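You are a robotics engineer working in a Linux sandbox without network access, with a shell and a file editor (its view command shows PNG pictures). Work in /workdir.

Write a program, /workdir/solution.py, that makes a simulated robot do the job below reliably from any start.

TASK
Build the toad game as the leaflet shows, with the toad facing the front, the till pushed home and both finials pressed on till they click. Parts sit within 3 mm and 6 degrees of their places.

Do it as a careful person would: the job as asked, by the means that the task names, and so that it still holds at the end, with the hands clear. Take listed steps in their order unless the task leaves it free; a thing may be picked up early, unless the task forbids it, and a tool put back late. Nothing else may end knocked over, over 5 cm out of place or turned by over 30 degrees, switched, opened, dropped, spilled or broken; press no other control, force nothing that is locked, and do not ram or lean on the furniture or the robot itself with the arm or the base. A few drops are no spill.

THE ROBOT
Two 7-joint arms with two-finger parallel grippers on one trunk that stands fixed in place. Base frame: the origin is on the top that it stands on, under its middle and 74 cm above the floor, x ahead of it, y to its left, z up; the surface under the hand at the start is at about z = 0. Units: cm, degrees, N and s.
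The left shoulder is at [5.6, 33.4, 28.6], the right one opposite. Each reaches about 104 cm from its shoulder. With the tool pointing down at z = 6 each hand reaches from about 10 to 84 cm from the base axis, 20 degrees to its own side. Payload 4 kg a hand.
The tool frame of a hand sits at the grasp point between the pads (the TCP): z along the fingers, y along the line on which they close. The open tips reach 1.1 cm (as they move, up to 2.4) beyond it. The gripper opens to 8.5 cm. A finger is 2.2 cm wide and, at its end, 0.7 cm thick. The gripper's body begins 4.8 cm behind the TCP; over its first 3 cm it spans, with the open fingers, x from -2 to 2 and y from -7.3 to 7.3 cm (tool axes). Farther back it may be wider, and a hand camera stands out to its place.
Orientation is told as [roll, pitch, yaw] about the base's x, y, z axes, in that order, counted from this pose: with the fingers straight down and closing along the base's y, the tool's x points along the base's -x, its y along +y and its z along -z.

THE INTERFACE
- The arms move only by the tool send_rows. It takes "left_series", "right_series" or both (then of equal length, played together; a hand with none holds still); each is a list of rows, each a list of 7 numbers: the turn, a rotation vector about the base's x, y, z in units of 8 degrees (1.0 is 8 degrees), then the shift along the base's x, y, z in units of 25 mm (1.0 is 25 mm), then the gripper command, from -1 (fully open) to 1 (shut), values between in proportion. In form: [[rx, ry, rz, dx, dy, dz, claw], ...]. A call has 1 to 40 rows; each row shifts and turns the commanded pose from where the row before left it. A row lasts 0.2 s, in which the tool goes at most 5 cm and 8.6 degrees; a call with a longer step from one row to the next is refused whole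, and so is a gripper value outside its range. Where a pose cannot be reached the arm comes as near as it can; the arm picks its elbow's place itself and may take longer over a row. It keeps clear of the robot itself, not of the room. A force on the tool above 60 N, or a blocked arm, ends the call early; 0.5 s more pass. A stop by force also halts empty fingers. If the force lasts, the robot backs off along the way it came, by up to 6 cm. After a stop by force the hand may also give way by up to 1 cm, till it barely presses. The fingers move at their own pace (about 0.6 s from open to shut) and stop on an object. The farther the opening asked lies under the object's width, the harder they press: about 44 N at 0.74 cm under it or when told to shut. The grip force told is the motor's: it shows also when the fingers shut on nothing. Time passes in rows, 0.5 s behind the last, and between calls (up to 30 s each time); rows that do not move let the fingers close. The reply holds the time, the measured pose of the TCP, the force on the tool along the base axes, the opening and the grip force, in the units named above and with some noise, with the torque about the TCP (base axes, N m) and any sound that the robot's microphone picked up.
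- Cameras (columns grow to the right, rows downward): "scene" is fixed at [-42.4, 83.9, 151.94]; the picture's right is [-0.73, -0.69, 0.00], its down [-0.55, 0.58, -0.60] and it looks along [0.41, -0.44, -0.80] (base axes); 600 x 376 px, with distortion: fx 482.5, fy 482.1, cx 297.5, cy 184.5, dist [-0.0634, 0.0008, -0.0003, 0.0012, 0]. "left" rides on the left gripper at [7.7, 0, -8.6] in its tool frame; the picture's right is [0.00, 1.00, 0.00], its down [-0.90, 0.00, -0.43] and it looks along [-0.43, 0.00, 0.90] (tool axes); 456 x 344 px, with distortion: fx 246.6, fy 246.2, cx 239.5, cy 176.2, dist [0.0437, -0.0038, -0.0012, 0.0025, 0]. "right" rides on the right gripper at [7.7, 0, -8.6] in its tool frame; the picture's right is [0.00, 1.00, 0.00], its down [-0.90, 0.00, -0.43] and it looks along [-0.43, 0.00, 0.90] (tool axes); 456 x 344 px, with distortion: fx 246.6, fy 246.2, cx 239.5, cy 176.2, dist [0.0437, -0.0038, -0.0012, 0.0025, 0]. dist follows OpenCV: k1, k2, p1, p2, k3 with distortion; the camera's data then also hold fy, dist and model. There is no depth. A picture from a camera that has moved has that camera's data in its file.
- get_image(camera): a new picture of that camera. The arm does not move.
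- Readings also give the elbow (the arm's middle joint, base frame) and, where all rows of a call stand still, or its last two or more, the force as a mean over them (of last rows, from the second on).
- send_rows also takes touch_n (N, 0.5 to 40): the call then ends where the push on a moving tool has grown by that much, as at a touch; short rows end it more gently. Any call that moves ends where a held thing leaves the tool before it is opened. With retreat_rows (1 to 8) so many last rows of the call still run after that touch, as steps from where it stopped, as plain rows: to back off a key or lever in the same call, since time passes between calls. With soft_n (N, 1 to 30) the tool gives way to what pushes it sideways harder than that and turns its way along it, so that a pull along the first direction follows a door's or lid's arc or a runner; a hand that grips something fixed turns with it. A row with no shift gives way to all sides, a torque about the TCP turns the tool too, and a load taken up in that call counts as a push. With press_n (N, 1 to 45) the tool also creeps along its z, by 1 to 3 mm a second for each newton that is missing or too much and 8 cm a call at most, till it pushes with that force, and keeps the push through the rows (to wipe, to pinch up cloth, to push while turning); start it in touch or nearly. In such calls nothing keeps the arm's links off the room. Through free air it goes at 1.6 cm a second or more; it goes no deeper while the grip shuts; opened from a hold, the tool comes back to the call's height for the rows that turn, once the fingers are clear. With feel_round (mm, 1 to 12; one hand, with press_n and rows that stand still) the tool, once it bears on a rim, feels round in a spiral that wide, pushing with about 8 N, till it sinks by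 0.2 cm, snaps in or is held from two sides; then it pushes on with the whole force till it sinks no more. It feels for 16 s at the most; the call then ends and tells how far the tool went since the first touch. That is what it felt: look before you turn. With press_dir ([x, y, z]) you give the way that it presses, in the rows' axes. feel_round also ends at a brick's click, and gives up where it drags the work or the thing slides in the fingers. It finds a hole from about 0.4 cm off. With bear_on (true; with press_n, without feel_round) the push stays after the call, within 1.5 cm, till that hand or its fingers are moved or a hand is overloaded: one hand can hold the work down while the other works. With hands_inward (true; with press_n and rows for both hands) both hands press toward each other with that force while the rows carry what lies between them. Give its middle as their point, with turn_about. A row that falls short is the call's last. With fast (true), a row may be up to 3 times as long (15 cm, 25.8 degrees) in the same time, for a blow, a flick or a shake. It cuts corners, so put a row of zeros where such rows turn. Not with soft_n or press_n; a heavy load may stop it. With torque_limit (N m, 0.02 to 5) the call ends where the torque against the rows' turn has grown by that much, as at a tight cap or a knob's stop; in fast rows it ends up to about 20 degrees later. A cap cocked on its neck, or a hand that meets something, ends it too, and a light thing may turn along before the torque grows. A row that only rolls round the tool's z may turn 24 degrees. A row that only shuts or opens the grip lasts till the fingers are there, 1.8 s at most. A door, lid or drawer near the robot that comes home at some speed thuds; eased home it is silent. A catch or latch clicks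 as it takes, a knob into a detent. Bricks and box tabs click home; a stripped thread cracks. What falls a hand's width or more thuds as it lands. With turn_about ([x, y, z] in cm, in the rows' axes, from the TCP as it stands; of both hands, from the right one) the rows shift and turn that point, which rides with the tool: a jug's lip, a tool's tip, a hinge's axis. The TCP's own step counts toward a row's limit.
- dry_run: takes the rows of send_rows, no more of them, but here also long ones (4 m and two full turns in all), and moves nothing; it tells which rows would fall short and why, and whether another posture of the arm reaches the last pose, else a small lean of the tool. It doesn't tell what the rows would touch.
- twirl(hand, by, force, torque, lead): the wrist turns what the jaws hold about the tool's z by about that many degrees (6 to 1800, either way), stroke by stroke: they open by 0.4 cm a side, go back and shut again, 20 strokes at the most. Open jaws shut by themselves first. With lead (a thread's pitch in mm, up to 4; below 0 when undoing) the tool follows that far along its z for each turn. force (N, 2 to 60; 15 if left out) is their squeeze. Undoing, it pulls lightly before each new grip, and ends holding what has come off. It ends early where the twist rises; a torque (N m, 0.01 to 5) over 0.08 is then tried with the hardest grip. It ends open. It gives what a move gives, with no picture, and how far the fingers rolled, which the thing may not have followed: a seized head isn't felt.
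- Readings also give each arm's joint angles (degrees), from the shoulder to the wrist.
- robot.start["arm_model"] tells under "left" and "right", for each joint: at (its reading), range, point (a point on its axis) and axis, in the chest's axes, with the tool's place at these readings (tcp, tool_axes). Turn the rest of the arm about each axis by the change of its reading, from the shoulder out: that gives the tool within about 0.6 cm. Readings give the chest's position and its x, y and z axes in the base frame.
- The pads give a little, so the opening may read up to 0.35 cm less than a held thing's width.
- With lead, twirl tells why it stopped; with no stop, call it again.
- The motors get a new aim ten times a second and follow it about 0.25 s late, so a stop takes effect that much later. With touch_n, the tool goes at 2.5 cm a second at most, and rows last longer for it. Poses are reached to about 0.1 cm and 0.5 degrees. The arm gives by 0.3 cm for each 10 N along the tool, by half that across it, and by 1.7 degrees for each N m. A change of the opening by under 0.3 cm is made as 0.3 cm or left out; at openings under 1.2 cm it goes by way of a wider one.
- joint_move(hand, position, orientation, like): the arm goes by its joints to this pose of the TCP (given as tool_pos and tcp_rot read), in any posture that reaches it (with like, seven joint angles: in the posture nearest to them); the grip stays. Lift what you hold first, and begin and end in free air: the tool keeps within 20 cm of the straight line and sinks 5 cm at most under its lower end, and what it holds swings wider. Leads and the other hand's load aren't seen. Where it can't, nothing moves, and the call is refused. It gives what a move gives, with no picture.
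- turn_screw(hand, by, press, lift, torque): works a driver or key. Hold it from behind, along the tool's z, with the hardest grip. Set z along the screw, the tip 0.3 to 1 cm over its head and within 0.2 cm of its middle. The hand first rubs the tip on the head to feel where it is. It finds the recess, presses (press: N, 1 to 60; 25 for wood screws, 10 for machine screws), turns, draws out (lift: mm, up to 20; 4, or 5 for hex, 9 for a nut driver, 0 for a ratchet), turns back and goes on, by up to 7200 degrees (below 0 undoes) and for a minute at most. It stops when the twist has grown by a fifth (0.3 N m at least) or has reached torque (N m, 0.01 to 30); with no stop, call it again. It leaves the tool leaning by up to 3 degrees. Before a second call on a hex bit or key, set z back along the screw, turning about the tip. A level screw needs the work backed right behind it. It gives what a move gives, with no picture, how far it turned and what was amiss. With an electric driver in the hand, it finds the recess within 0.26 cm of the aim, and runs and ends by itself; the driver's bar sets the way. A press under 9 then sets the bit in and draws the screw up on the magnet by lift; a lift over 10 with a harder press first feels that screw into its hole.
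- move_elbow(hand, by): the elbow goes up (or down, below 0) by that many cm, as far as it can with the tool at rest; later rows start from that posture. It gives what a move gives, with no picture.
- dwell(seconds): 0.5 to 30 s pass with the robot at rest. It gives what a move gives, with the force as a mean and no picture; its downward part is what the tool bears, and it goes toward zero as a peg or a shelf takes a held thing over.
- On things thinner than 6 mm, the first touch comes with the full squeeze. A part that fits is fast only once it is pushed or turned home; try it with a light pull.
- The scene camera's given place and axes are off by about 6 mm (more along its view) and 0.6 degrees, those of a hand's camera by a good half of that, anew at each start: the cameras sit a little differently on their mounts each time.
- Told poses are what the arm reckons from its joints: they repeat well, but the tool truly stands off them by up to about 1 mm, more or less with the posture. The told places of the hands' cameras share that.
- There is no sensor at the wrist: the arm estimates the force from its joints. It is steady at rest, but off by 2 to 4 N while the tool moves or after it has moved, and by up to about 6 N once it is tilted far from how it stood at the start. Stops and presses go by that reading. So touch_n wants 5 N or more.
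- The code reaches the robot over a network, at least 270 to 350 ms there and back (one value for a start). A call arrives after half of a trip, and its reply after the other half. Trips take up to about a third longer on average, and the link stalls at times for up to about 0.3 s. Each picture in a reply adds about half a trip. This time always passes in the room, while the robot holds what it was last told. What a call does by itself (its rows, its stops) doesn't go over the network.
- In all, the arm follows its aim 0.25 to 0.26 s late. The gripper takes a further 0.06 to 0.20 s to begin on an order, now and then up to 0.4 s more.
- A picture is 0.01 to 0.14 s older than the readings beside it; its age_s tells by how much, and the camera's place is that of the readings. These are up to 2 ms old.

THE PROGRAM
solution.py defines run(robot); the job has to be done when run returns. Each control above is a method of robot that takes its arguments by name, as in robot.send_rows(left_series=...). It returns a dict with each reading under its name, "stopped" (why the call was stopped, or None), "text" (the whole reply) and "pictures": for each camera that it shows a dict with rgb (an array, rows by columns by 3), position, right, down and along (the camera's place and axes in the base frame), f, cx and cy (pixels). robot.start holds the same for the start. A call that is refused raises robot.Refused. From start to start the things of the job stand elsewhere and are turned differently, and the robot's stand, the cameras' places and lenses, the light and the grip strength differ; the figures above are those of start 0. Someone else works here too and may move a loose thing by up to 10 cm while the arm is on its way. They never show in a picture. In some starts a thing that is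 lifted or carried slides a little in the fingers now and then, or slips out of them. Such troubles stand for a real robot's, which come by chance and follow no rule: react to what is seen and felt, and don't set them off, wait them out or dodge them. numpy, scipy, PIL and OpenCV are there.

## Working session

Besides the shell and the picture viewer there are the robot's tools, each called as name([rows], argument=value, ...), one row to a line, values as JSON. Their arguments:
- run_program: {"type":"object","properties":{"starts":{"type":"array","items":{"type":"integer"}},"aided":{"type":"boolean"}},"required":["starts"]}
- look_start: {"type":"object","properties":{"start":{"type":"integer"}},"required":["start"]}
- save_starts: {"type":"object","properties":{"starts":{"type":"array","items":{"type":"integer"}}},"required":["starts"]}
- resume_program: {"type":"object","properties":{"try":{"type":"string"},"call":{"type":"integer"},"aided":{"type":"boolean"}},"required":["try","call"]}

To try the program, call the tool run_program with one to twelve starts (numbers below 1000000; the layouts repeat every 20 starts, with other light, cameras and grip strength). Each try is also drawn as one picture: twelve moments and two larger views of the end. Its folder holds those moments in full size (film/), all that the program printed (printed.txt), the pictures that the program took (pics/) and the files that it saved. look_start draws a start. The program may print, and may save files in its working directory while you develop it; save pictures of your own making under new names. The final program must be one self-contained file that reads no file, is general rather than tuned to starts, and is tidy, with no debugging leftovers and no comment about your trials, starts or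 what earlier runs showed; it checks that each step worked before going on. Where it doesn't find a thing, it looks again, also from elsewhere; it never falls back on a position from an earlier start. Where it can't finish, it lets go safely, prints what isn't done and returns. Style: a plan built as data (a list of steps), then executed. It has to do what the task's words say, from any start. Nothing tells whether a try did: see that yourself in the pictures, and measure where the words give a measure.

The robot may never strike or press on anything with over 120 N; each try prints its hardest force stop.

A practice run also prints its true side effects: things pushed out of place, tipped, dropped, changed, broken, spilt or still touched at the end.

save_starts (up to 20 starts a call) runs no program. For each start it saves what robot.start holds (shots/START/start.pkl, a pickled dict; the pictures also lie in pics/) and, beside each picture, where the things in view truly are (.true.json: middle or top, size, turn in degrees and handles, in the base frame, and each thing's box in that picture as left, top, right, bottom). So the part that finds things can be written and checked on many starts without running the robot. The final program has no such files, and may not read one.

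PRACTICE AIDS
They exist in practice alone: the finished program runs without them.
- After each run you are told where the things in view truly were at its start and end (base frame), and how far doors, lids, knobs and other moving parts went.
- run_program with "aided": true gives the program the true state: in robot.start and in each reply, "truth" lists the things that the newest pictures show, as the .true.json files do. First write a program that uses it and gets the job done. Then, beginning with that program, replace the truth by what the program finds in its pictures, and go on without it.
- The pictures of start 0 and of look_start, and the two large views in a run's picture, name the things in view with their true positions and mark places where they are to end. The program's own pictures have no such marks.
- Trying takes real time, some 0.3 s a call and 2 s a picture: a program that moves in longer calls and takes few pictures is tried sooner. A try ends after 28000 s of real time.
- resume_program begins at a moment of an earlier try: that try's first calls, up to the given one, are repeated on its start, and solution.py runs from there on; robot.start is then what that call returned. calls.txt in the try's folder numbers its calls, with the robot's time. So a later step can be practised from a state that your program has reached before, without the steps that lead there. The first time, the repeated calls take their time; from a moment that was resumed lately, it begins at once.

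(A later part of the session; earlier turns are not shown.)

```bash
cd /workdir && cat src/a_base.py src/b_shape.py src/c_models.py src/c2_parts.py
```

```text
"""Builds the toad game (sapo) with a two-armed robot.

Lengths are in cm, angles in degrees, forces in N; poses are 4 x 4 matrices.
"""
import heapq
import itertools
from collections import Counter, namedtuple
from contextlib import contextmanager, suppress
from dataclasses import dataclass, replace
from functools import cached_property, lru_cache, partial

import cv2
import numpy as np
from scipy.spatial import ConvexHull
from scipy.spatial.transform import Rotation

# ---------------------------------------------------------------------------
# Poses
# ---------------------------------------------------------------------------

X, Y, Z = np.eye(3)
DOWN = np.diag([-1.0, 1.0, -1.0, 1.0])      # the tool with its fingers straight down
inv = np.linalg.inv


def length(v):
    return np.linalg.norm(v, axis=-1)


def unit(v):
    v = np.asarray(v, float)
    return v / np.maximum(length(v), 1e-12)[..., None]


def shift(*offset):
    pose = np.eye(4)
    pose[:3, 3] = np.ravel(offset)
    return pose


def turn(axis, angle=1.0):
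    pose = np.eye(4)
    pose[:3, :3] = cv2.Rodrigues(np.radians(np.asarray(axis, float) * angle))[0]
    return pose


def about(point, motion):
    """The motion, carried out about a point instead of the origin."""
    return shift(point) @ motion @ shift(-np.asarray(point))


def apply(pose, points):
    return np.asarray(points, float) @ pose[:3, :3].T + pose[:3, 3]


def rotvec(pose):
    return Rotation.from_matrix(pose[:3, :3]).as_rotvec(degrees=True)


def apart(a, b):
    """Distance and angle between two poses."""
    return length(a[:3, 3] - b[:3, 3]), length(rotvec(inv(a) @ b))


def within(a, b, distance, angle):
    return bool(np.all(np.less(apart(a, b), (distance, angle))))


def blend(a, b, share):
    pose = turn(rotvec(b @ inv(a)), share) @ a
    pose[:3, 3] = a[:3, 3] + share * (b[:3, 3] - a[:3, 3])
    return pose


def align(a, b):
    """The least turn that takes direction a to direction b."""
    axis = np.cross(unit(a), unit(b))
    if length(axis) < 1e-8:
        return np.eye(4) if np.dot(a, b) > 0 else turn(unit(np.cross(a, [0.3, 0.5, 0.8])), 180)
    return turn(unit(axis), np.degrees(np.arctan2(length(axis), unit(a) @ unit(b))))


def heading(direction):
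    return np.degrees(np.arctan2(direction[1], direction[0]))


def slope(direction):
    """Angle between a direction and the vertical."""
    return np.degrees(np.arccos(np.clip(unit(direction)[2], -1, 1)))


SAME, HALF_TURN = np.eye(4), turn(Z, 180)


# ---------------------------------------------------------------------------
# Shapes
# ---------------------------------------------------------------------------

def box(xs, ys, zs):
    return np.array(list(itertools.product(xs, ys, zs)), float)


def slab(profile, half):
    """A profile of (x, z) points, drawn out along y."""
    return np.array([(x, y, z) for x, z in profile for y in (-half, half)])


def lathe(profile, sides=16):
    """A profile of (radius, z) points, swept round z."""
    angles = np.linspace(0, 2 * np.pi, sides, endpoint=False)
    grow = 1 + (1 - np.cos(np.pi / sides)) * 2 / 3
    return np.array([(r * grow * np.cos(a), r * grow * np.sin(a), z) for r, z in profile for a in angles])


def ball(middle, radii, sides=14):
    angles = np.linspace(0, np.pi, sides // 2, endpoint=False) + np.pi / sides
    grow = 1 + (1 - np.cos(np.pi / sides)) * 2 / 3
    return lathe(grow * np.c_[np.sin(angles), np.cos(angles)], sides) * radii + middle


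def rod(start, end, radius, sides=10):
    axis = np.subtract(end, start)
    return apply(shift(start) @ align(Z, axis), lathe([(radius, 0), (radius, length(axis))], sides))


def both_sides(*solids):
    return [solid * (side, 1, 1) for solid in solids for side in (-1, 1)]


Body = namedtuple("Body", "shape pose")
Patch = namedtuple("Patch", "colour points normal")
Edges = namedtuple("Edges", "points tangents first second colours")


def mark(colour, outline):
    """A flat patch on a face, its outline counter-clockwise as seen from outside."""
    outline = np.array(outline, float)
    return Patch(colour, outline, unit(np.cross(outline[1] - outline[0], outline[2] - outline[1])))


class Shape:
    """A rigid thing: convex solids, listed by colour, and marks on them. Dark marks are holes."""

    def __init__(self, spacing, marks=(), **solids):
        self.spacing, self.marks = spacing, list(marks)
        self.hulls = [ConvexHull(solid) for group in solids.values() for solid in group]
        self.colours = np.array([colour for colour, group in solids.items() for _ in group])
        self.solids = [Patch(colour, hull.points[hull.vertices], None)
                       for colour, hull in zip(self.colours, self.hulls)]
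        planes = [np.unique(hull.equations.round(5), axis=0) for hull in self.hulls]
        self.planes = np.vstack(planes)
        self.starts = np.cumsum([0] + [len(p) for p in planes[:-1]])
        self.corners = np.vstack([solid.points for solid in self.solids])
        self.low, self.high = self.corners.min(0), self.corners.max(0)
        self.middle = (self.low + self.high) / 2
        self.radius = length(self.corners - self.middle).max()

    def distance(self, points):
        """A lower bound of each point's distance, below zero inside."""
        heights = points @ self.planes[:, :3].T + self.planes[:, 3]
        return np.maximum.reduceat(heights, self.starts, axis=1).min(1)

    def entry(self, eye, targets):
        """At which share of the way from the eye to each target the ray enters, and the colour that it meets."""
        shares = np.full((len(targets), len(self.solids)), np.inf)
        near = length(np.cross(unit(targets - eye), self.middle - eye)) < self.radius
        if near.any():
            rates = ((targets[near] - eye) @ self.planes[:, :3].T + 1e-12).astype(np.float32)
            cuts = -(self.planes[:, :3] @ eye + self.planes[:, 3]).astype(np.float32) / rates
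            enter = np.maximum.reduceat(np.where(rates < 0, cuts, -np.inf), self.starts, axis=1)
            leave = np.minimum.reduceat(np.where(rates > 0, cuts, np.inf), self.starts, axis=1)
            shares[near] = np.where((enter < leave) & (enter > 0), enter, np.inf)
        return shares.min(1), self.colours[shares.argmin(1)]

    def along(self, start, end, first, second, colour):
        count = max(1, round(length(end - start) / self.spacing), min(4, round(length(end - start) / 0.2)))
        return [(start + share * (end - start), unit(end - start), first, second, colour)
                for share in (np.arange(count) + 0.5) / count]

    @cached_property
    def edges(self):
        """Points along the open edges, each with its two faces' normals."""
        rims, rows = [], []
        for hole in self.marks:
            if hole.colour == "dark":
                for start, end in zip(hole.points, np.roll(hole.points, -1, 0)):
                    rims += self.along(start, end, hole.normal, np.cross(hole.normal, unit(end - start)), "rim")
        for hull, solid in zip(self.hulls, self.solids):
            normals = hull.equations[:, :3]
            for face, neighbours in enumerate(hull.neighbors):
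                for corner, other in enumerate(neighbours):
                    if other > face and normals[face] @ normals[other] < 0.99999:
                        start, end = hull.points[np.delete(hull.simplices[face], corner)]
                        rows += self.along(start, end, normals[face], normals[other], solid.colour)
        edges = Edges(*map(np.array, zip(*rims, *rows)))
        ways = edges.first + edges.second, edges.first - edges.second, edges.second - edges.first
        keep = np.all([self.distance(edges.points + 0.02 * unit(way)) > -0.001 for way in ways], axis=0)
        keep[:len(rims)] = True
        return Edges(*(column[keep] for column in edges))

    @cached_property
    def skin(self):
        """Points spread over the surface."""
        points = [self.corners]
        for hull in self.hulls:
            for triangle in hull.points[hull.simplices]:
                steps = int(np.ceil(length(triangle - np.roll(triangle, 1, 0)).max() / self.spacing))
                i, j = np.triu_indices(steps + 1)
                points.append(np.c_[i, j - i, steps - j] @ triangle / steps)
        points = np.vstack(points)
        points = points[np.unique(np.round(points / self.spacing), axis=0, return_index=True)[1]]
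        return points[self.distance(points) > -0.05]


def clearance(movers, obstacles, enough):
    """How far some bodies stay from others; it isn't worked out beyond what is enough."""
    least = enough
    for shape, pose in movers:
        middle = apply(pose, shape.middle)
        for other, place in obstacles:
            if length(apply(place, other.middle) - middle) < shape.radius + other.radius + enough:
                points = apply(inv(place) @ pose, shape.skin)
                points = points[np.all((points > other.low - enough) & (points < other.high + enough), axis=1)]
                least = min(least, other.distance(points).min()) if len(points) else least
    return least


def lowest(shape, pose):
    return apply(pose, shape.corners)[:, 2].min()


def crown(shape, pose):
    """A high point of a body, near its middle."""
    points = apply(pose, shape.skin)
    return points[np.argmax(points[:, 2] - 0.3 * length((points - apply(pose, shape.middle))[:, :2]))]


def patches(bodies):
    """The bodies' solids and marks in their places, in the order in which they cover each other from above."""
    placed = []
    for shape, pose in bodies:
        solids = [solid._replace(points=apply(pose, solid.points)) for solid in shape.solids]
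        placed += sorted(solids, key=lambda solid: solid.points[:, 2].max())
        placed += [Patch(colour, apply(pose, points), pose[:3, :3] @ normal) for colour, points, normal in shape.marks]
    return placed


# ---------------------------------------------------------------------------
# The kit. Each thing's x runs to the right and its y to the back of the game.
# ---------------------------------------------------------------------------

DECK, POST_TOP = 7.0, 15.0
HOLES = [(x, y) for x in (-6, 6) for y in (4.6, 0.2, -4.2)] + [(0, -4.6)]
HOLE_RADIUS = 1.1
RECESSES = [(0, 2.6, 1.88, 1.88)] + [(x, -4.2, 0.38, 0.78) for x in (-7.8, -4.2, 4.2, 7.8)]


class Cabinet(Shape):
    def distance(self, points):
        """The round holes go right through the deck, and small parts may sink into them."""
        return np.maximum(super().distance(points), HOLE_RADIUS - length(points[:, None, :2] - HOLES).min(1))


def cabinet_shape():
    circle = lathe([(HOLE_RADIUS, DECK)], 20)
    square = np.array([(-1, -1, 0), (1, -1, 0), (1, 1, 0), (-1, 1, 0)])
    holes = ([mark("dark", circle + (x, y, 0)) for x, y in HOLES]
             + [mark("dark", square * (w, d, 0) + (x, y, DECK)) for x, y, w, d in RECESSES])
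    low, tall = (DECK, 10.0), (DECK, POST_TOP)
    posts = both_sides(
        box((8.8, 11), (-9, -7.48), low), box((8.8, 9.42), (-7.48, -6.8), low),
        box((10.38, 11), (-7.48, -6.8), low), box((9.48, 11), (7.48, 9), tall),
        box((8.8, 9.48), (8.38, 9), tall), box((8.8, 9.42), (6.8, 7.42), tall),
        box((10.38, 11), (6.8, 7.48), tall))
    fittings = both_sides(box((1.8, 2.2), (-5.4, -3.8), (DECK, 8.6)), box((1.8, 2.2), (-5.4, -4.95), (8.6, 9.6)),
                          box((1.8, 2.2), (-4.25, -3.8), (8.6, 9.6)), rod((9.9, 7.9, POST_TOP), (9.9, 7.9, 15.8), 0.3))
    return Cabinet(0.4, holes, cream=[box((-11, 11), (-9, 9), (6.2, DECK))], brass=fittings,
                   green=posts + [box((-11, 11), (-9, 9), (0, 6.2))])


CABINET = cabinet_shape()


def fingertip(gap):
    """How far the fingertips reach beyond the grasp point at this opening."""
    return np.sqrt(5.75 ** 2 - (gap / 2 - 0.57) ** 2) - 3.3


@lru_cache(None)
def gripper_shapes(gap):
    """The fingers and the rest of the hand, in the tool frame."""
    inner, tip = gap / 2, fingertip(gap)

    def link(start, end, width):
        ring = lathe([(0.65, 0)], 8)[:, :2]
        return apply(turn(Z, 90), slab(np.vstack([ring + start, ring + end]), width))

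    knuckle, heel = (inner + 0.75, tip - 4.4), (inner + 2.35, tip - 4.9)
    crank = (np.interp(gap, (0, 2.5, 8.5), (5.3, 5.75, 6.25)), np.interp(gap, (0, 2.5, 8.5), (-6.0, -6.7, -8.4)))
    finger = [box((-1.1, 1.1), (inner, inner + 0.7), (tip - 3.75, tip)),
              box((-0.8, 0.8), (inner + 0.6, inner + 1.3), (tip - 4.4, tip - 0.7))]
    links = [link(knuckle, (1.32, -7.6), 1.95), link(knuckle, heel, 1.4), link(heel, crank, 1.4),
             link(crank, (3.1, -8.3), 1.0)]
    rest = [apply(turn(Z, 90), slab([(-2, -4.7), (2, -4.7), (4.1, -8), (-4.1, -8), (3.7, -10), (-3.7, -10)], 1.6)),
            lathe([(3.8, -9.8), (3.8, -22)], 12), lathe([(4.7, -22), (4.7, -35)], 12),
            box((-5.6, -3.3), (-1.8, 1.8), (-11.7, -8.1)), box((3.5, 8.1), (-4.8, 4.8), (-16.5, -13.6)),
            slab([(6.4, -9.0), (8.8, -8.0), (9.8, -10.3), (7.4, -11.3), (3.5, -12.3), (3.5, -11.3)], 1.8)]

    def pair(solids):
        return [solid * (1, side, 1) for solid in solids for side in (-1, 1)]

    return Shape(0.35, black=pair(finger)), Shape(0.9, black=pair(links) + rest)


# The light flanks of the open fingers' pads, which face the hand's camera.
PADS = Shape(0.2, pad=[box((1.099, 1.1), (4.468 * side, 4.962 * side), (-2.575, 0.84)) for side in (-1, 1)])


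def toad_shape():
    head = apply(shift(0, -0.7, 4.6) @ turn(X, -25), ball((0, 0, 0), (1.3, 1.3, 0.5)))
    return Shape(0.2, brass=[box((-1.8, 1.8), (-1.8, 1.8), (0, 1.4)), ball((0, 0.55, 2.7), (1.5, 1.5, 1.25)),
                             ball((0, -0.95, 3.35), (1.4, 1.35, 0.33)), head,
                             *both_sides(ball((0.82, -0.1, 5.05), 0.32), ball((1.35, 0.8, 2), (0.45, 1, 0.58)),
                                         rod((1.3, -1.3, 1.4), (1.1, -0.8, 3), 0.28, 6))],
                 grey=[ball((0, -0.6, 3.9), (1.1, 1.1, 0.5))])


def mill_shape():
    blade = box((-1.68, 1.68), (-1.45, 1.45), (-0.1, 0.1))
    return Shape(0.2, brass=[rod((-2.7, 0, 0), (2.7, 0, 0), 0.23), apply(turn(X, 45), blade),
                             apply(turn(X, -45), blade)])


def bridge_shape():
    spokes = [np.array([np.cos(a), np.sin(a)]) for a in np.radians(np.arange(0, 181, 30))]
    arch = [slab([radius * spoke + (0, 1.7) for spoke in pair for radius in (1.5, 2.1)], 0.7)
            for pair in zip(spokes, spokes[1:])]
    return Shape(0.2, brass=both_sides(box((1.5, 2.1), (-0.7, 0.7), (0, 1.7))) + arch)


def finial_shape():
    return Shape(0.2, brass=[lathe([(1.2, 0), (1.2, 1.1)], 24), lathe([(0.55, 1.1), (0.55, 1.8)], 12),
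                             ball((0, 0, 2.35), 0.9, 20)])


def till_shape():
    frame = [box((-5, 5), (0, 6), (0, 0.3)), box((-5, 5), (5.6, 6), (0.3, 2.3)), box((-5, 5), (0, 0.4), (0.3, 2.3)),
             *both_sides(box((4.6, 5), (0.4, 5.6), (0.3, 2.3)), box((1.5, 1.85), (0.4, 5.6), (0.3, 2.3)))]
    plate = [box((-5.6, 5.6), (-0.6, 0), zs) for zs in ((0, 2.29), (2.29, 3))]
    front = mark("red", [(-5.6, -0.6, 0), (5.6, -0.6, 0), (5.6, -0.6, 3), (-5.6, -0.6, 3)])
    return Shape(0.3, [front], wood=frame, red=plate, brass=[box((-0.8, 0.8), (-2.6, -0.6), (0.9, 2.1))])


def back_wall_shape():
    top = [(x, 8.3 - 0.65 * (x / 9.4) ** 2) for x in np.linspace(-9.4, 9.4, 9)]
    return Shape(0.4, red=[slab(top + [(9.4, 0), (-9.4, 0)], 0.4)])


def side_wall_shape():
    return Shape(0.4, red=[slab([(-7.4, 0), (7.4, 0), (7.4, 7.6), (5, 7.6), (-7.4, 2.85)], 0.4)])


TOAD, MILL, BRIDGE, FINIAL, TILL = toad_shape(), mill_shape(), bridge_shape(), finial_shape(), till_shape()
WALLS = BACK_WALL, SIDE_WALL = back_wall_shape(), side_wall_shape()
BOARD = Shape(0.6, tray=[box((-10, 10), (-11.5, 11.5), (0, 0.8)), box((-10, 10), (10.85, 11.5), (0.8, 2)),
                         *[rod((x, 8.5, 0.8), (x, 8.5, 1.5), 0.25, 6) for x in (2.5, 7)]])
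RACK = Shape(0.6, tray=[box((-11, 11), (-8.5, 8.5), (0, 0.8)),
                        *both_sides(*[box((3.2, 5.8), (y + 0.45 * side, y + 0.9 * side), (0.8, 2.2))
                                      for y in (-5.5, 0, 5.5) for side in (-1, 1)])])
LEAFLET = Shape(1.5, paper=[apply(turn(Z, 90), slab([(-9.65, 0), (9.65, 26.5), (9.65, 0)], 21))])
STAND = Shape(1.5, black=[lathe([(4.5, 0), (4.5, 8)]), box((-9, 5), (-2.6, 2.6), (6, 9)),
                          rod((0, 0, 8), (-5, 0, 60), 2.5),
                          *[lathe([(5.6, 0), (5.6, 35)]) + (6, y, 0) for y in (-33, 33)]])


def resting(shape, rotation):
    """The pose in which a shape, so turned, stands on z = 0 with its middle over the origin."""
    middle = apply(rotation, shape.middle)
    return shift(-middle[0], -middle[1], -apply(rotation, shape.corners)[:, 2].min()) @ rotation


# A rough grip serves to set a part down or to hand it over, never to bring it into its seat.
Grip = namedtuple("Grip", "tool width effort rough")


def grips(pinch, across, width, bite, leans=(0,), rolls=(0, 180), effort=0.0, rough=False):
    """Tool poses in a part's frame. The pads close on the pinch point; their tips pass it by the bite."""
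    tools = [shift(pinch) @ turn(across, lean) @ align(Y, across) @ DOWN @ turn(Z, roll)
             for lean in leans for roll in rolls]
    return [Grip(tool @ shift(0, 0, bite - fingertip(width)), width, effort, rough) for tool in tools]


def rough_grips(pinch, across, width, bite, leans, effort=1.0):
    return grips(pinch, across, width, bite, leans, effort=effort, rough=True)


def wall_grips(shape, x, z):
    """Grips by the faces: off the middle, so that the hand's camera sees the nearer end; and rough ones all round."""
    found = grips((x, 0, z), Y, 0.8, 1.2, rolls=[180]) + grips((x, 0, z + 0.8), Y, 0.8, 1.2, rolls=[180], effort=1)
    for lean in range(0, 360, 45):
        outside = shape.middle + 20 * turn(Y, lean)[:3, 2]
        depth = 20 * shape.entry(outside, shape.middle[None])[0][0] + 1.2
        found += rough_grips(outside - depth * turn(Y, lean)[:3, 2], Y, 0.8, 0.8, [lean], 2)
    return found


STEEP = [lean for lean in range(-165, 181, 15) if abs(lean) > 15]
TOAD_GRIPS = [
    *grips((0, 0, 1.4), X, 3.6, 0.62, (0, -15, 15)),
    *rough_grips((0, 0, 1.4), X, 3.6, 0.4, STEEP),
    *rough_grips((1.2, 0, 1.3), Y, 3.6, 0.45, (45, 90, 135)),
    *rough_grips((-1.2, 0, 1.3), Y, 3.6, 0.45, (-45, -90, -135))]
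MILL_GRIPS = [
    *grips((0, 0, 0), X, 5.4, 0.85),
    *grips((0, 0, 0), X, 5.4, 0.6, (0, -15, 15), effort=0.5),
    *grips((0, 0, 0), Y, 2.2, 0.3, effort=2),
    *rough_grips((0, 0, 0), X, 5.4, 0.4, (30, 45, 60)),
    *rough_grips((0.6, 0, 0.4), Y, 2.2, 0.3, (45, 90))]
BRIDGE_GRIPS = [
    *grips((0, 0, 3.4), Y, 1.4, 1.2, (0, -15, 15)),
    *grips((0, 0, 3.4), Y, 1.4, 0.3, effort=1.5),
    *grips((0, 0, 1.3), X, 4.2, 0.4, (0, -15, 15), effort=2),
    *rough_grips((0, 0.45, 1.1), X, 4.2, 0.25, (-38, -45, -52, -135)),
    *rough_grips((0, 0, 1.1), X, 4.2, 0.5, (-90, 180)),
    *rough_grips((1.8, 0, 1.9), Y, 1.4, 0.6, (45, 90, 135)),
    *rough_grips((0, 0, 1.9), Z, 3.8, 0.5, [180], effort=2)]
BACK_WALL_GRIPS = [
    *wall_grips(BACK_WALL, 3.8, 4),
    *rough_grips((8.3, 0, 3.96), Z, 7.92, 0.3, (0, 180))]
SIDE_WALL_GRIPS = [
    *wall_grips(SIDE_WALL, 1.6, 4),
    *rough_grips((-6.3, 0, 1.84), Z, 3.68, 0.3, (0, 180)),
    *rough_grips((6.2, 0, 3.8), Z, 7.6, 0.3, (0, 180))]
FINIAL_GRIPS = [
    *grips((0, 0, 0.65), X, 2.4, 0.45),
    *rough_grips((0, 0, 0.8), X, 2.4, 0.4, (-58, -65)),
    *rough_grips((0, 0, 0.8), X, 2.4, 0.4, (-30, -73, -100, -140), effort=3),
    *rough_grips((0, 0, 1.63), Z, 3.25, 0.3, [180], effort=3),
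    *rough_grips((0, 1, 0.55), Z, 1.1, 0.2, [180], effort=3)]
TILL_GRIPS = [
    *grips((0, -2.3, 1.5), X, 1.6, 0.65, (0, -8, 12), rolls=[0]),
    *rough_grips((0, 3, 2), X, 3.7, 0.5, range(-30, 31, 15)),
    *rough_grips((0, -1.9, 1.5), X, 1.6, 0.4, (0, 45, 90, 135, 180), effort=2),
    *rough_grips((0, -1.9, 1.5), Z, 1.2, 0.4, (-45, 0, 45), effort=2),
    *rough_grips((3.4, 2.7, 1.3), Y, 6.6, 0.3, (0, 45, 90, 180), effort=3),
    *rough_grips((-3.4, 2.7, 1.3), Y, 6.6, 0.3, (0, -45, -90, 180), effort=3)]


@dataclass(eq=False)
class Kind:
    name: str
    shape: Shape
    colours: list                       # the colours by which it is found
    rests: tuple = ((SAME, 360),)       # the ways it can lie, upright first, each with its range of headings
    grips: tuple = ()
    twins: tuple = (SAME,)              # the turns that leave it the same
    count: int = 1
    steady: float = 0                   # the tilt from which it rocks back upright
    tops: tuple = ()                    # where it is pressed down, each with how far its height there may be off


TRAYS, FACING_READER = ("board", "rack"), turn(Z, -95)
FURNISHING = {kind.name: kind for kind in [
    Kind("cabinet", CABINET, ["cream", "dark", "green"]), Kind("board", BOARD, ["tray"], [(SAME, 180)]),
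    Kind("rack", RACK, ["tray"], [(SAME, 180)]), Kind("leaflet", LEAFLET, ["paper"], [(FACING_READER, 20)])]}
KINDS = {kind.name: kind for kind in [
    Kind("toad", TOAD, ["brass"], [(turn(*tilt), 360) for tilt in ((X, 0), (X, -85), (X, 80), (Y, 96), (Y, -96))],
         TOAD_GRIPS, steady=10),
    Kind("mill", MILL, ["brass"], [(SAME, 180)], MILL_GRIPS,
         twins=[turn(X, angle) @ half for angle in range(0, 360, 90) for half in (SAME, HALF_TURN)]),
    Kind("bridge", BRIDGE, ["brass"], [(SAME, 180), (turn(X, 90), 360)], BRIDGE_GRIPS, [SAME, HALF_TURN], count=2),
    Kind("back wall", BACK_WALL, ["red"], [(SAME, 180), (turn(X, 90), 360)], BACK_WALL_GRIPS, [SAME, HALF_TURN],
         tops=[((0, 0, 8.3), 0.3)]),
    Kind("side wall", SIDE_WALL, ["red"], [(turn(X, tilt), 360) for tilt in (0, 90, -90)], SIDE_WALL_GRIPS, count=2,
         tops=[((5, 0, 7.6), 0.3), ((-2, 0, 4.92), 0.6)]),
    Kind("finial", FINIAL, ["brass"], [(SAME, 1), (turn(X, 101), 360)], FINIAL_GRIPS,
         twins=[turn(Z, angle) for angle in range(0, 360, 30)], count=2, steady=20, tops=[((0, 0, 3.25), 0.3)]),
    Kind("till", TILL, ["red", "brass"], [(turn(X, tilt), 360) for tilt in (0, -90, 173.5)], TILL_GRIPS)]}


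# ---------------------------------------------------------------------------
# The plan, in the leaflet's order
# ---------------------------------------------------------------------------

# seat:   the part's place in the cabinet's frame
# insert: how the hand brings it there
# finish: what is left to do once the hand has let go
# gates:  where, counted from the seat, it enters a socket, a groove or an opening
# beside: a shift that sets a small part on the rim instead, to feel how deep it lies in the fingers
Step = namedtuple("Step", "name kind seat insert finish gates beside", defaults=[None])
SOCKET, PIN, SIDE_GROOVES = [(0, 0, 0.6)], [(0, 0, 0.8)], [(0, -0.25, 8), (0, 0, 3)]
LENGTHWISE = turn(Z, 90)
PLAN = [
    Step("toad", KINDS["toad"], shift(0, 2.6, 6.4), "set in", "check facing", SOCKET, (0.6, 0.6, 0)),
    Step("mill", KINDS["mill"], shift(0, -4.6, 8.8), "set in", None, [(0, 0, 1.03)], (0, 0.58, 0)),
    Step("left bridge", KINDS["bridge"], shift(-6, -4.2, 6.4), "set in", None, SOCKET, (0, 0.6, 0)),
    Step("right bridge", KINDS["bridge"], shift(6, -4.2, 6.4), "set in", None, SOCKET, (0, 0.6, 0)),
    Step("back wall", KINDS["back wall"], shift(0, 7.9, DECK), "slide down", "press down", [(0, 0, 8)]),
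    Step("left wall", KINDS["side wall"], shift(-9.9, 0, DECK) @ LENGTHWISE, "slide down", "press down", SIDE_GROOVES),
    Step("right wall", KINDS["side wall"], shift(9.9, 0, DECK) @ LENGTHWISE, "slide down", "press down", SIDE_GROOVES),
    Step("left finial", KINDS["finial"], shift(-9.9, 7.9, POST_TOP), "set in", "click on", PIN, (0, 0.6, 0)),
    Step("right finial", KINDS["finial"], shift(9.9, 7.9, POST_TOP), "set in", "click on", PIN, (0, 0.6, 0)),
    Step("till", KINDS["till"], shift(0, -9, 1.5), "slide in", "push home", [(0, -6, 0.2)])]
```

```bash
cd /workdir && cat src/d_view.py
```

```text
# ---------------------------------------------------------------------------
# Pictures
# ---------------------------------------------------------------------------

# Each material is a line of tones (log red/green, log blue/green), counted from
# the deck's cream, and the width of that line. Gloss draws a tone toward grey.
MATERIALS = {
    "cream": ([(-0.03, 0.08), (0.07, -0.12)], 0.06),
    "wood": ([(0.24, -0.12), (0.42, -0.5)], 0.06),
    "table": ([(0.3, 0.2), (0.68, -0.22), (0.87, -0.85)], 0.09),
    "brass": ([(0.25, -0.8), (0.5, -1.3), (0.9, -2.2), (0.9, -1.45), (1.4, -1.2)], 0.12),
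    "green": ([(-0.6, 0.1), (-0.8, -0.35), (-1.5, -0.25)], 0.18),
    "red": ([(1.0, 0.4), (1.5, 0), (2.4, 0)], 0.15),
    "grey": ([(-0.1, 0.42), (-0.2, 0.55)], 0.1)}
LOOKS = {"tray": "wood", "paper": "grey", "pad": "grey", "red fold": "red", "wood fold": "wood", "rim": "cream"}
CREAM = np.array([0.2, -0.62])
TONE_STEP, TONE_LIMIT = 0.025, 2.5


def material_table():
    """For each tone, the chance of each material."""
    axis = np.arange(-TONE_LIMIT, TONE_LIMIT + TONE_STEP, TONE_STEP)
    tones = np.stack(np.meshgrid(axis, axis, indexing="ij"), -1)
    scores = []
    for line, width in MATERIALS.values():
        points = np.vstack([np.linspace(a, b, 12) for a, b in zip(line, line[1:])])
        scores.append((1 + (length(tones[:, :, None] - points).min(2) / width) ** 2 / 6) ** -4)
    return np.float32(scores / np.sum(scores, 0))


MATERIAL_TABLE = material_table()


def small_motion(values):
    """A shift (three values) and a turn (three more) as one pose."""
    return shift(values[:3]) @ turn(values[3:6])


def sample(image, pixels):
    """The image's values at pixel places given as rows x columns x 2; zero outside."""
    return cv2.remap(image, pixels.astype(np.float32), None, cv2.INTER_LINEAR)


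def fill(canvas, corners, value):
    outline = cv2.convexHull(np.int32(np.clip(corners, -4000, 4000) * 16))
    cv2.fillConvexPoly(canvas, outline, value, shift=4)


def camera_pose(picture):
    pose = shift(picture["position"])
    pose[:3, :3] = Rotation.from_matrix(np.array([picture["right"], picture["down"], picture["along"]]).T).as_matrix()
    return pose


class Camera:
    """What is known of a hand camera: its told mount, that mount's error and its colour cast."""

    def __init__(self, picture, tool):
        self.mount = inv(tool) @ camera_pose(picture)
        self.error, self.cream = np.eye(4), CREAM


class View:
    """One picture from a hand camera, with the hand as it then stood."""

    def __init__(self, picture, camera, gap, reading):
        self.camera, self.told, self.gap, self.reading = camera, camera_pose(picture), gap, reading
        self.focal = np.array([picture["f"], picture.get("fy", picture["f"])])
        self.centre = np.array([picture["cx"], picture["cy"]])
        self.dist = np.array(picture.get("dist", np.zeros(5)), float)
        self.light = cv2.GaussianBlur(((picture["rgb"].astype(np.float32) + 0.5) / 256) ** 2.2, (0, 0), 0.6)
        logs = np.log(self.light + 0.002)
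        self.tones = logs[..., [0, 2]] - logs[..., [1]]
        self.develop()

    def develop(self):
        """Applies the camera's calibration and sorts the pixels by material."""
        self.pose, self.tool = self.told @ self.camera.error, self.told @ inv(self.camera.mount)
        self.eye, self.hand = self.pose[:3, 3], [Body(shape, self.tool) for shape in gripper_shapes(round(self.gap, 1))]
        cells = np.rint((np.clip(self.tones - self.camera.cream, -TONE_LIMIT, TONE_LIMIT) + TONE_LIMIT) / TONE_STEP)
        chance = dict(zip(MATERIALS, MATERIAL_TABLE[:, cells[..., 0].astype(int), cells[..., 1].astype(int)]))
        brightness = self.light[..., 1]
        deck = np.average(brightness, weights=chance["cream"] * brightness + 1e-9)
        chance["dark"] = 1 / (1 + (brightness / np.float32(0.25 * deck)) ** 4)
        chance["cream"] = chance["cream"] * (1 - chance["dark"])
        total = self.light.sum(2)
        chance["rim"] = 1 / (1 + (0.35 * cv2.dilate(cv2.blur(total, (3, 3)), np.ones((11, 11), np.uint8)) / total) ** 4)
        chance["red fold"], chance["wood fold"] = chance["red"], chance["wood"] + chance["table"] + chance["brass"]
        blank = chance["grey"] * np.clip(brightness / 0.1 - 1, 0, 1)
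        chance["paper"] = cv2.morphologyEx(cv2.medianBlur(blank, 5), cv2.MORPH_CLOSE, np.ones((31, 31), np.uint8))
        darkest = cv2.erode(cv2.blur(brightness, (3, 3)), np.ones((25, 25), np.uint8))
        chance["pad"] = (0.3 + 0.7 * chance["grey"]) / (1 + (1.8 * darkest / brightness) ** 6)
        chance["tray"] = chance["wood"] + chance["brass"] + chance["red"]
        glaring = np.clip(10 * self.light[..., 0] - 7.5, 0, 1)
        murky = (1 - chance["green"]) / (1 + (brightness / 0.009) ** 4)
        chance["brass"] = np.maximum(chance["brass"], 0.45 * np.maximum(glaring, murky))    # these may be brass too
        self.chance = chance
        self.open = 1 - self.covered(patches(self.hand), 3)

    def project(self, points):
        local = (points - self.eye) @ self.pose[:3, :3]
        x, y = np.clip(np.moveaxis(local[..., :2] / np.maximum(local[..., 2:], 1e-3), -1, 0), -3, 3)
        k1, k2, p1, p2, k3 = self.dist
        r = np.minimum(x * x + y * y, 2)
        gain = 1 + r * (k1 + r * (k2 + r * k3))
        return np.stack([x * gain + 2 * p1 * x * y + p2 * (r + 2 * x * x),
                         y * gain + 2 * p2 * x * y + p1 * (r + 2 * y * y)], -1) * self.focal + self.centre

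    def covered(self, solids, margin):
        """One where these solids, grown by some pixels, show in the picture, else zero."""
        canvas = np.zeros(self.light.shape[:2], np.float32)
        for solid in solids:
            if np.min((solid.points - self.eye) @ self.pose[:3, 2]) > 1:
                fill(canvas, self.project(solid.points), 1.0)
        return cv2.dilate(canvas, np.ones((2 * margin + 1,) * 2, np.uint8))


# ---------------------------------------------------------------------------
# Finding things by their coloured silhouettes
# ---------------------------------------------------------------------------

Match = namedtuple("Match", "score share seen pose")


class Evidence:
    """What some views show round a place, laid out on a level grid through it.

    Pixels that the hand or the given solids cover count neither for nor against anything.
    """

    def __init__(self, views, solids, middle, half, cell):
        self.middle, self.cell = np.array(middle, float), cell
        self.half = np.ceil(np.broadcast_to(half, 2) / cell).astype(int)
        xs, ys = (np.arange(-n, n + 1) * cell for n in self.half)
        self.grid = np.stack(np.meshgrid(xs, ys, 0.0), -1)[:, :, 0] + middle
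        self.layers = []
        for view in views:
            pixels = view.project(self.grid)
            known = sample(view.open * (1 - view.covered(solids, 1)), pixels)
            if known.any():
                self.layers.append((view, pixels, known, {}))

    @staticmethod
    def votes(layer, colour):
        view, pixels, known, cache = layer
        if colour not in cache:
            cache[colour] = known * (1.75 * sample(view.chance[colour], pixels) - 0.75)
        return cache[colour]

    def tally(self, colour):
        return sum((self.votes(layer, colour) for layer in self.layers), np.zeros(self.grid.shape[:2]))

    def accord(self, colour):
        """How well the views' patches of this colour coincide; it is greatest at the height of what they show."""
        return np.sum(np.maximum(self.tally(colour), 0) ** 2)

    def blobs(self, colour, area):
        """Middles of the patches on whose colour the views agree, the largest first."""
        agreed = self.tally(colour) > 0.4 * np.maximum(sum(layer[2] for layer in self.layers), 1)
        _, _, stats, middles = cv2.connectedComponentsWithStats(np.uint8(agreed))
        areas = stats[:, cv2.CC_STAT_AREA] * self.cell ** 2
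        return [self.middle + np.r_[(middles[label] - self.half) * self.cell, 0]
                for label in 1 + np.argsort(-areas[1:]) if areas[label] > area]

    def match(self, group, pose, colours, span):
        """Slides a group of bodies from a pose by up to span; gives the best fit of their colours."""
        drawing = patches(Body(shape, pose @ place) for shape, place in group)
        corners = np.vstack([patch.points for patch in drawing])
        ends = np.cumsum([len(patch.points) for patch in drawing])[:-1]
        steps = np.ceil(np.broadcast_to(span, 2) / self.cell).astype(int)
        total, stencils = np.zeros(2 * steps[::-1] + 1, np.float32), []
        for layer in self.layers:
            eye = layer[0].eye
            cast = eye + (corners - eye) * (eye[2] - self.middle[2]) / np.maximum(eye[2] - corners[:, 2:], 1)
            cells = (cast - self.middle)[:, :2] / self.cell + self.half
            low = np.maximum(np.floor(cells.min(0)), steps).astype(int)
            high = np.minimum(np.ceil(cells.max(0)) + 1, 2 * self.half + 1 - steps).astype(int)
            if np.any(high <= low):
                continue
            canvas = np.zeros(3 * (high - low)[::-1], np.uint8)
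            for patch, corners_here in zip(drawing, np.split(3 * (cells - low) + 1, ends)):
                if patch.normal is None or patch.normal @ (eye - patch.points[0]) > 0:
                    fill(canvas, corners_here, colours.index(patch.colour) + 1 if patch.colour in colours else 0)
            canvas = canvas[1::3, 1::3]
            window = np.s_[low[1] - steps[1]:high[1] + steps[1], low[0] - steps[0]:high[0] + steps[0]]
            for number, colour in enumerate(colours, 1):
                stencil = np.float32(canvas == number)
                if stencil.any():
                    total += cv2.matchTemplate(self.votes(layer, colour)[window], stencil, cv2.TM_CCORR)
            stencils.append((layer[2][window], canvas > 0))
        row, column = np.unravel_index(total.argmax(), total.shape)
        seen = sum(known[row:, column:][:len(used), :len(used.T)][used].sum() for known, used in stencils)
        whole = max((used.sum() for _, used in stencils), default=0)
        slid = shift(*(np.array([column, row]) - steps) * self.cell, 0) @ pose
        return Match(total.max() * self.cell ** 2, total.max() / (seen + 1), seen / (whole + 1), slid)


# ---------------------------------------------------------------------------
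# Measuring things by their edges
# ---------------------------------------------------------------------------

# A shape in a view. Its pose is placing(values), for the values that are to be measured.
Sighting = namedtuple("Sighting", "shape view placing blockers")
Outline = namedtuple("Outline", "points pixels normals weights")
Measure = namedtuple("Measure", "values support count")


def outline(shape, pose, view, blockers):
    """Points where a view shows a shape against another colour, or a fold of it; with pixels, normals, colours."""
    edges, eye = shape.edges, apply(inv(pose), view.eye)
    rays = eye - edges.points
    facing = np.sort([(unit(rays) * normals).sum(1) for normals in (edges.first, edges.second)], axis=0)
    sharp = (edges.first * edges.second).sum(1) < 0.5
    folds = sharp & (facing[0] > 0.12) & np.isin(edges.colours, ("red", "wood"))
    edges = edges._replace(colours=np.char.add(edges.colours, np.where(folds, " fold", "")))
    chosen = np.flatnonzero(folds | (facing[0] * facing[1] < 0))
    pixels = view.project(apply(pose, edges.points[chosen]))
    chosen = chosen[np.all((pixels > 5) & (pixels < np.array(view.light.shape[1::-1]) - 6), axis=1)]
    points, tangents, first, second, colours = (column[chosen] for column in edges)
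    across = np.cross(rays[chosen], tangents)
    beside = points + 0.006 * across * np.sign((across * (first + second)).sum(1, keepdims=True))
    if shape is CABINET:    # beside a face that is seen edge on, the deck shows instead
        share, within_edge = shape.entry(eye, 2 * points - beside)
        colours = np.where((colours == "green") & np.isfinite(share), within_edge, colours)
    hits = [other.entry(apply(inv(place), view.eye), apply(inv(place) @ pose, np.vstack([points, beside])))
            for other, place in [Body(shape, pose), *blockers]]
    shares, met = (np.array(column) for column in zip(*hits))
    backdrop = np.where(np.isfinite(shares.min(0)), met[shares.argmin(0), np.arange(2 * len(points))], "")
    ranges = length(rays[chosen])
    clear = (shares.min(0)[:len(points)] > 1 - 0.06 / ranges) & (backdrop[len(points):] != colours)
    clear &= length(across) > 0.2 * ranges
    pixels, ahead, outside = (view.project(apply(pose, places[clear])) for places in (
        points, points + 0.01 * tangents, beside))
    normals = unit((ahead - pixels)[:, ::-1] * (1, -1))
    normals *= np.sign(((outside - pixels) * normals).sum(1, keepdims=True))
    return points[clear], pixels, normals, colours[clear]


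def trace(shape, pose, view, blockers, reach):
    """Looks across the expected outline, so many pixels each way, for the edge of the thing's colour."""
    points, pixels, normals, colours = outline(shape, pose, view, blockers)
    offsets, weights = np.zeros(len(points)), np.zeros(len(points))
    steps = np.arange(-reach - 2.5, reach + 2.6, 0.5)
    for colour in set(colours):
        own = colours == colour
        places = pixels[own, None] + steps[:, None] * normals[own, None]
        light, chance = sample(view.light, places), sample(view.chance[colour], places)
        tone = np.exp(np.insert(MATERIALS[LOOKS.get(colour, colour)][0][1] + view.camera.cream, 1, 0))
        rise = light[:, 2:] - light[:, :-2]
        fold = colour.endswith("fold")
        shading = 0.6 if fold else 0.75
        rise = length(rise - shading * (rise @ unit(tone))[..., None] * unit(tone))[:, 3:-3]
        before, peak, after = rise[:, :-2], rise[:, 1:-1], rise[:, 2:]
        fitting = (0.05 + chance[:, :-10]) * (chance[:, 10:] if fold else 1.1 - chance[:, 10:])
        merit = (peak >= before) * (peak > after) * peak * fitting * (1 - 0.4 * (steps[5:-5] / reach) ** 2)
        best = np.arange(len(merit)), merit.argmax(1)
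        bend = np.minimum(before[best] - 2 * peak[best] + after[best], -1e-9)
        offsets[own] = steps[5:-5][best[1]] + np.clip(0.25 * (before[best] - after[best]) / bend, -0.25, 0.25)
        grain = 0.0015 + 0.01 * light.mean((1, 2))
        weights[own] = (merit[best] > 0) * fitting[best] / (1 + (grain / (peak[best] + 1e-9)) ** 2)
    return Outline(points, pixels + offsets[:, None] * normals, normals, weights)


def measure(sightings, spreads, reaches=(5, 2.5, 1.5)):
    """The values at which the shapes' outlines lie on the pictures' edges.

    The spreads tell how far each value is expected to lie from zero.
    """
    spreads = np.array(spreads, float)
    free = np.flatnonzero(spreads)
    values = np.zeros(len(spreads))
    for reach in reaches:
        traces = [trace(shape, placing(values), view, blockers, reach) for shape, view, placing, blockers in sightings]

        def misses(trial):
            return np.concatenate([((s.view.project(apply(s.placing(trial), t.points)) - t.pixels) * t.normals).sum(1)
                                   for s, t in zip(sightings, traces)])

        miss = misses(values)
        slopes = np.array([misses(values + 0.01 * step) - miss for step in np.diag(spreads)[free]]).T / 0.01
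        trust = np.concatenate([t.weights * 300 / (20 + t.weights.sum()) for t in traces])
        change = np.zeros(len(free))
        for width in np.geomspace(reach, 0.25 * reach, 6):
            closeness = 1 / (1 + ((miss + slopes @ change) / width) ** 2) ** 2
            weighted = slopes.T * trust * closeness
            normal = weighted @ slopes + np.eye(len(free))
            change = np.linalg.solve(normal, -weighted @ miss - values[free] / spreads[free])
        values[free] += change * spreads[free]
    near = np.abs(miss + slopes @ change) < 1
    return Measure(values, np.concatenate([t.weights for t in traces])[near].sum() / (len(miss) + 5), len(miss))


def nudged(body, values):
    """A body's pose after a small motion about its middle, along the base's axes."""
    return about(apply(body.pose, body.shape.middle), small_motion(values)) @ body.pose


def shown(view, error):
    """How things seem to move if a view's camera is off by a small motion."""
    return view.pose @ inv(view.pose @ small_motion(error))


def settle(body, views, spreads, blockers=(), reaches=(5, 2.5, 1.5)):
    """A body's pose as its edges in the views give it, and how well they support it.

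    Several views also tell what is left of the error in the camera's bearing.
    """
    def placing(view, values):
        return shown(view, np.r_[0, 0, 0, values[6:], 0]) @ nudged(body, values)

    sightings = [Sighting(body.shape, view, partial(placing, view), [*view.hand, *blockers]) for view in views]
    bearing = 0.2 if len(views) > 1 else 0
    found = measure(sightings, [*spreads, bearing, bearing], reaches)
    return nudged(body, found.values), found


def follow_wall(shape, view, held, pads, blockers):
    """A wall's pose in the tool frame, in which it may have slid or pivoted; and how well the view supports it.

    The hand sees it edge on, with glare along it: the edges across it fix the pose, those along it only check it.
    """
    points, _, normals, _ = outline(shape, view.tool @ held, view, blockers)
    if len(points) < 8:
        return held, 0
    logs, across = np.log(view.light + 0.05), np.abs(normals[:, 1]) > 0.7
    rises = [length(cv2.Sobel(logs, -1, *order)) for order in ((0, 1), (1, 0))]
    rows, columns = (rise / (rise + 1.2) for rise in rises)
    columns = cv2.dilate(columns, np.ones((1, 3), np.uint8))
    weights = np.where(across, 0.25, 3 / max(1, np.sum(~across)))
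    best = np.zeros(3)
    for spans in (np.s_[-0.2:0.21:0.1, -0.4:2.6:0.1, -12:12.1:0.5],
                  np.s_[-0.12:0.13:0.03, -0.15:0.16:0.025, -0.75:0.8:0.125]):
        trials = best + np.mgrid[spans].reshape(3, -1).T
        pivots = Rotation.from_rotvec(trials[:, 2:] * Y, degrees=True).as_matrix()
        moved = (apply(held, points) - pads) @ pivots.transpose(0, 2, 1) + pads + (trials[:, :2] @ [X, Z])[:, None]
        pixels = view.project(apply(view.tool, moved))
        support = np.where(across, sample(rows, pixels), sample(columns, pixels)) @ weights
        doubt = 0.12 * np.log1p(np.sum((trials * (10, 10, 1)) ** 2, axis=1)) + 7 * trials[:, 0] ** 2
        best = trials[np.argmax(support - doubt)]
    return about(pads, shift(best[0], 0, best[1]) @ turn(Y, best[2])) @ held, support.max() / weights.sum()


def follow_till(shape, view, held, pads, blockers):
    """The same for the till, whose edges show well enough to be traced from a number of guesses."""
    def fit(start, reaches):
        def moved(values):
            return about(pads, small_motion(values)) @ start

        sighting = Sighting(shape, view, lambda values: view.tool @ moved(values), blockers)
        found = measure([sighting], (0.15, 0.03, 0.15, 0.1, 1.5, 0.1), reaches)
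        return moved(found.values), found.support

    def merit(found):
        pose, support = found
        return support - 0.1 * length(apply(pose @ inv(held), pads) - pads) - 0.01 * apart(pose, held)[1]

    starts = [about(pads, shift(-slide * view.tool[2, :3]) @ turn(Y, pivot)) @ held
              for slide in (0, 0.4, 0.8, 1.4) for pivot in (0, -4, 4, -9, 9, -15, 15)]
    return fit(max((fit(start, (5, 2.5)) for start in starts), key=merit)[0], (2.5, 1.5))


def calibrate(camera, views, cabinet):
    """Finds a camera's mount error and colour cast, and the cabinet's pose. False if the views disagree.

    The cabinet fixes the camera's bearing from afar, the hand's own pads from close by.
    """
    def cabinet_pose(number, values):
        arm_error = np.r_[values[12:15], 0, 0, 0] + values[15 + 6 * number:][:6]
        return shown(views[number], values[6:12] + arm_error) @ nudged(cabinet, values)

    def pads_pose(view, values):
        return shown(view, values[6:12]) @ view.tool

    far = [Sighting(CABINET, view, partial(cabinet_pose, number), view.hand) for number, view in enumerate(views)]
    near = [Sighting(PADS, view, partial(pads_pose, view), ()) for view in views]
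    spreads = [1, 1, 0, 0, 0, 3] + [0.4] * 6 + [0.12] * 3 + [0.04] * 6 * len(views)
    for sightings, reaches in (far, (9, 6, 3)), (far + near, (7, 5, 3, 2, 1.5)):
        found = measure(sightings, spreads, reaches)
        if found.support < 0.4:
            return False
        cabinet.pose, camera.error = nudged(cabinet, found.values), camera.error @ small_motion(found.values[6:12])
        for view in views:
            view.develop()
    deck = apply(cabinet.pose, [[(x, y, DECK) for x in np.linspace(-4, 4, 9) for y in (-8, -2, -1, 0, 6, 7, 8)]])
    tones = np.vstack([sample(view.tones, view.project(deck))[sample(view.open, view.project(deck)) > 0.99]
                       for view in views])
    camera.cream = np.median(tones, axis=0)
    for view in views:
        view.develop()
    return True
```

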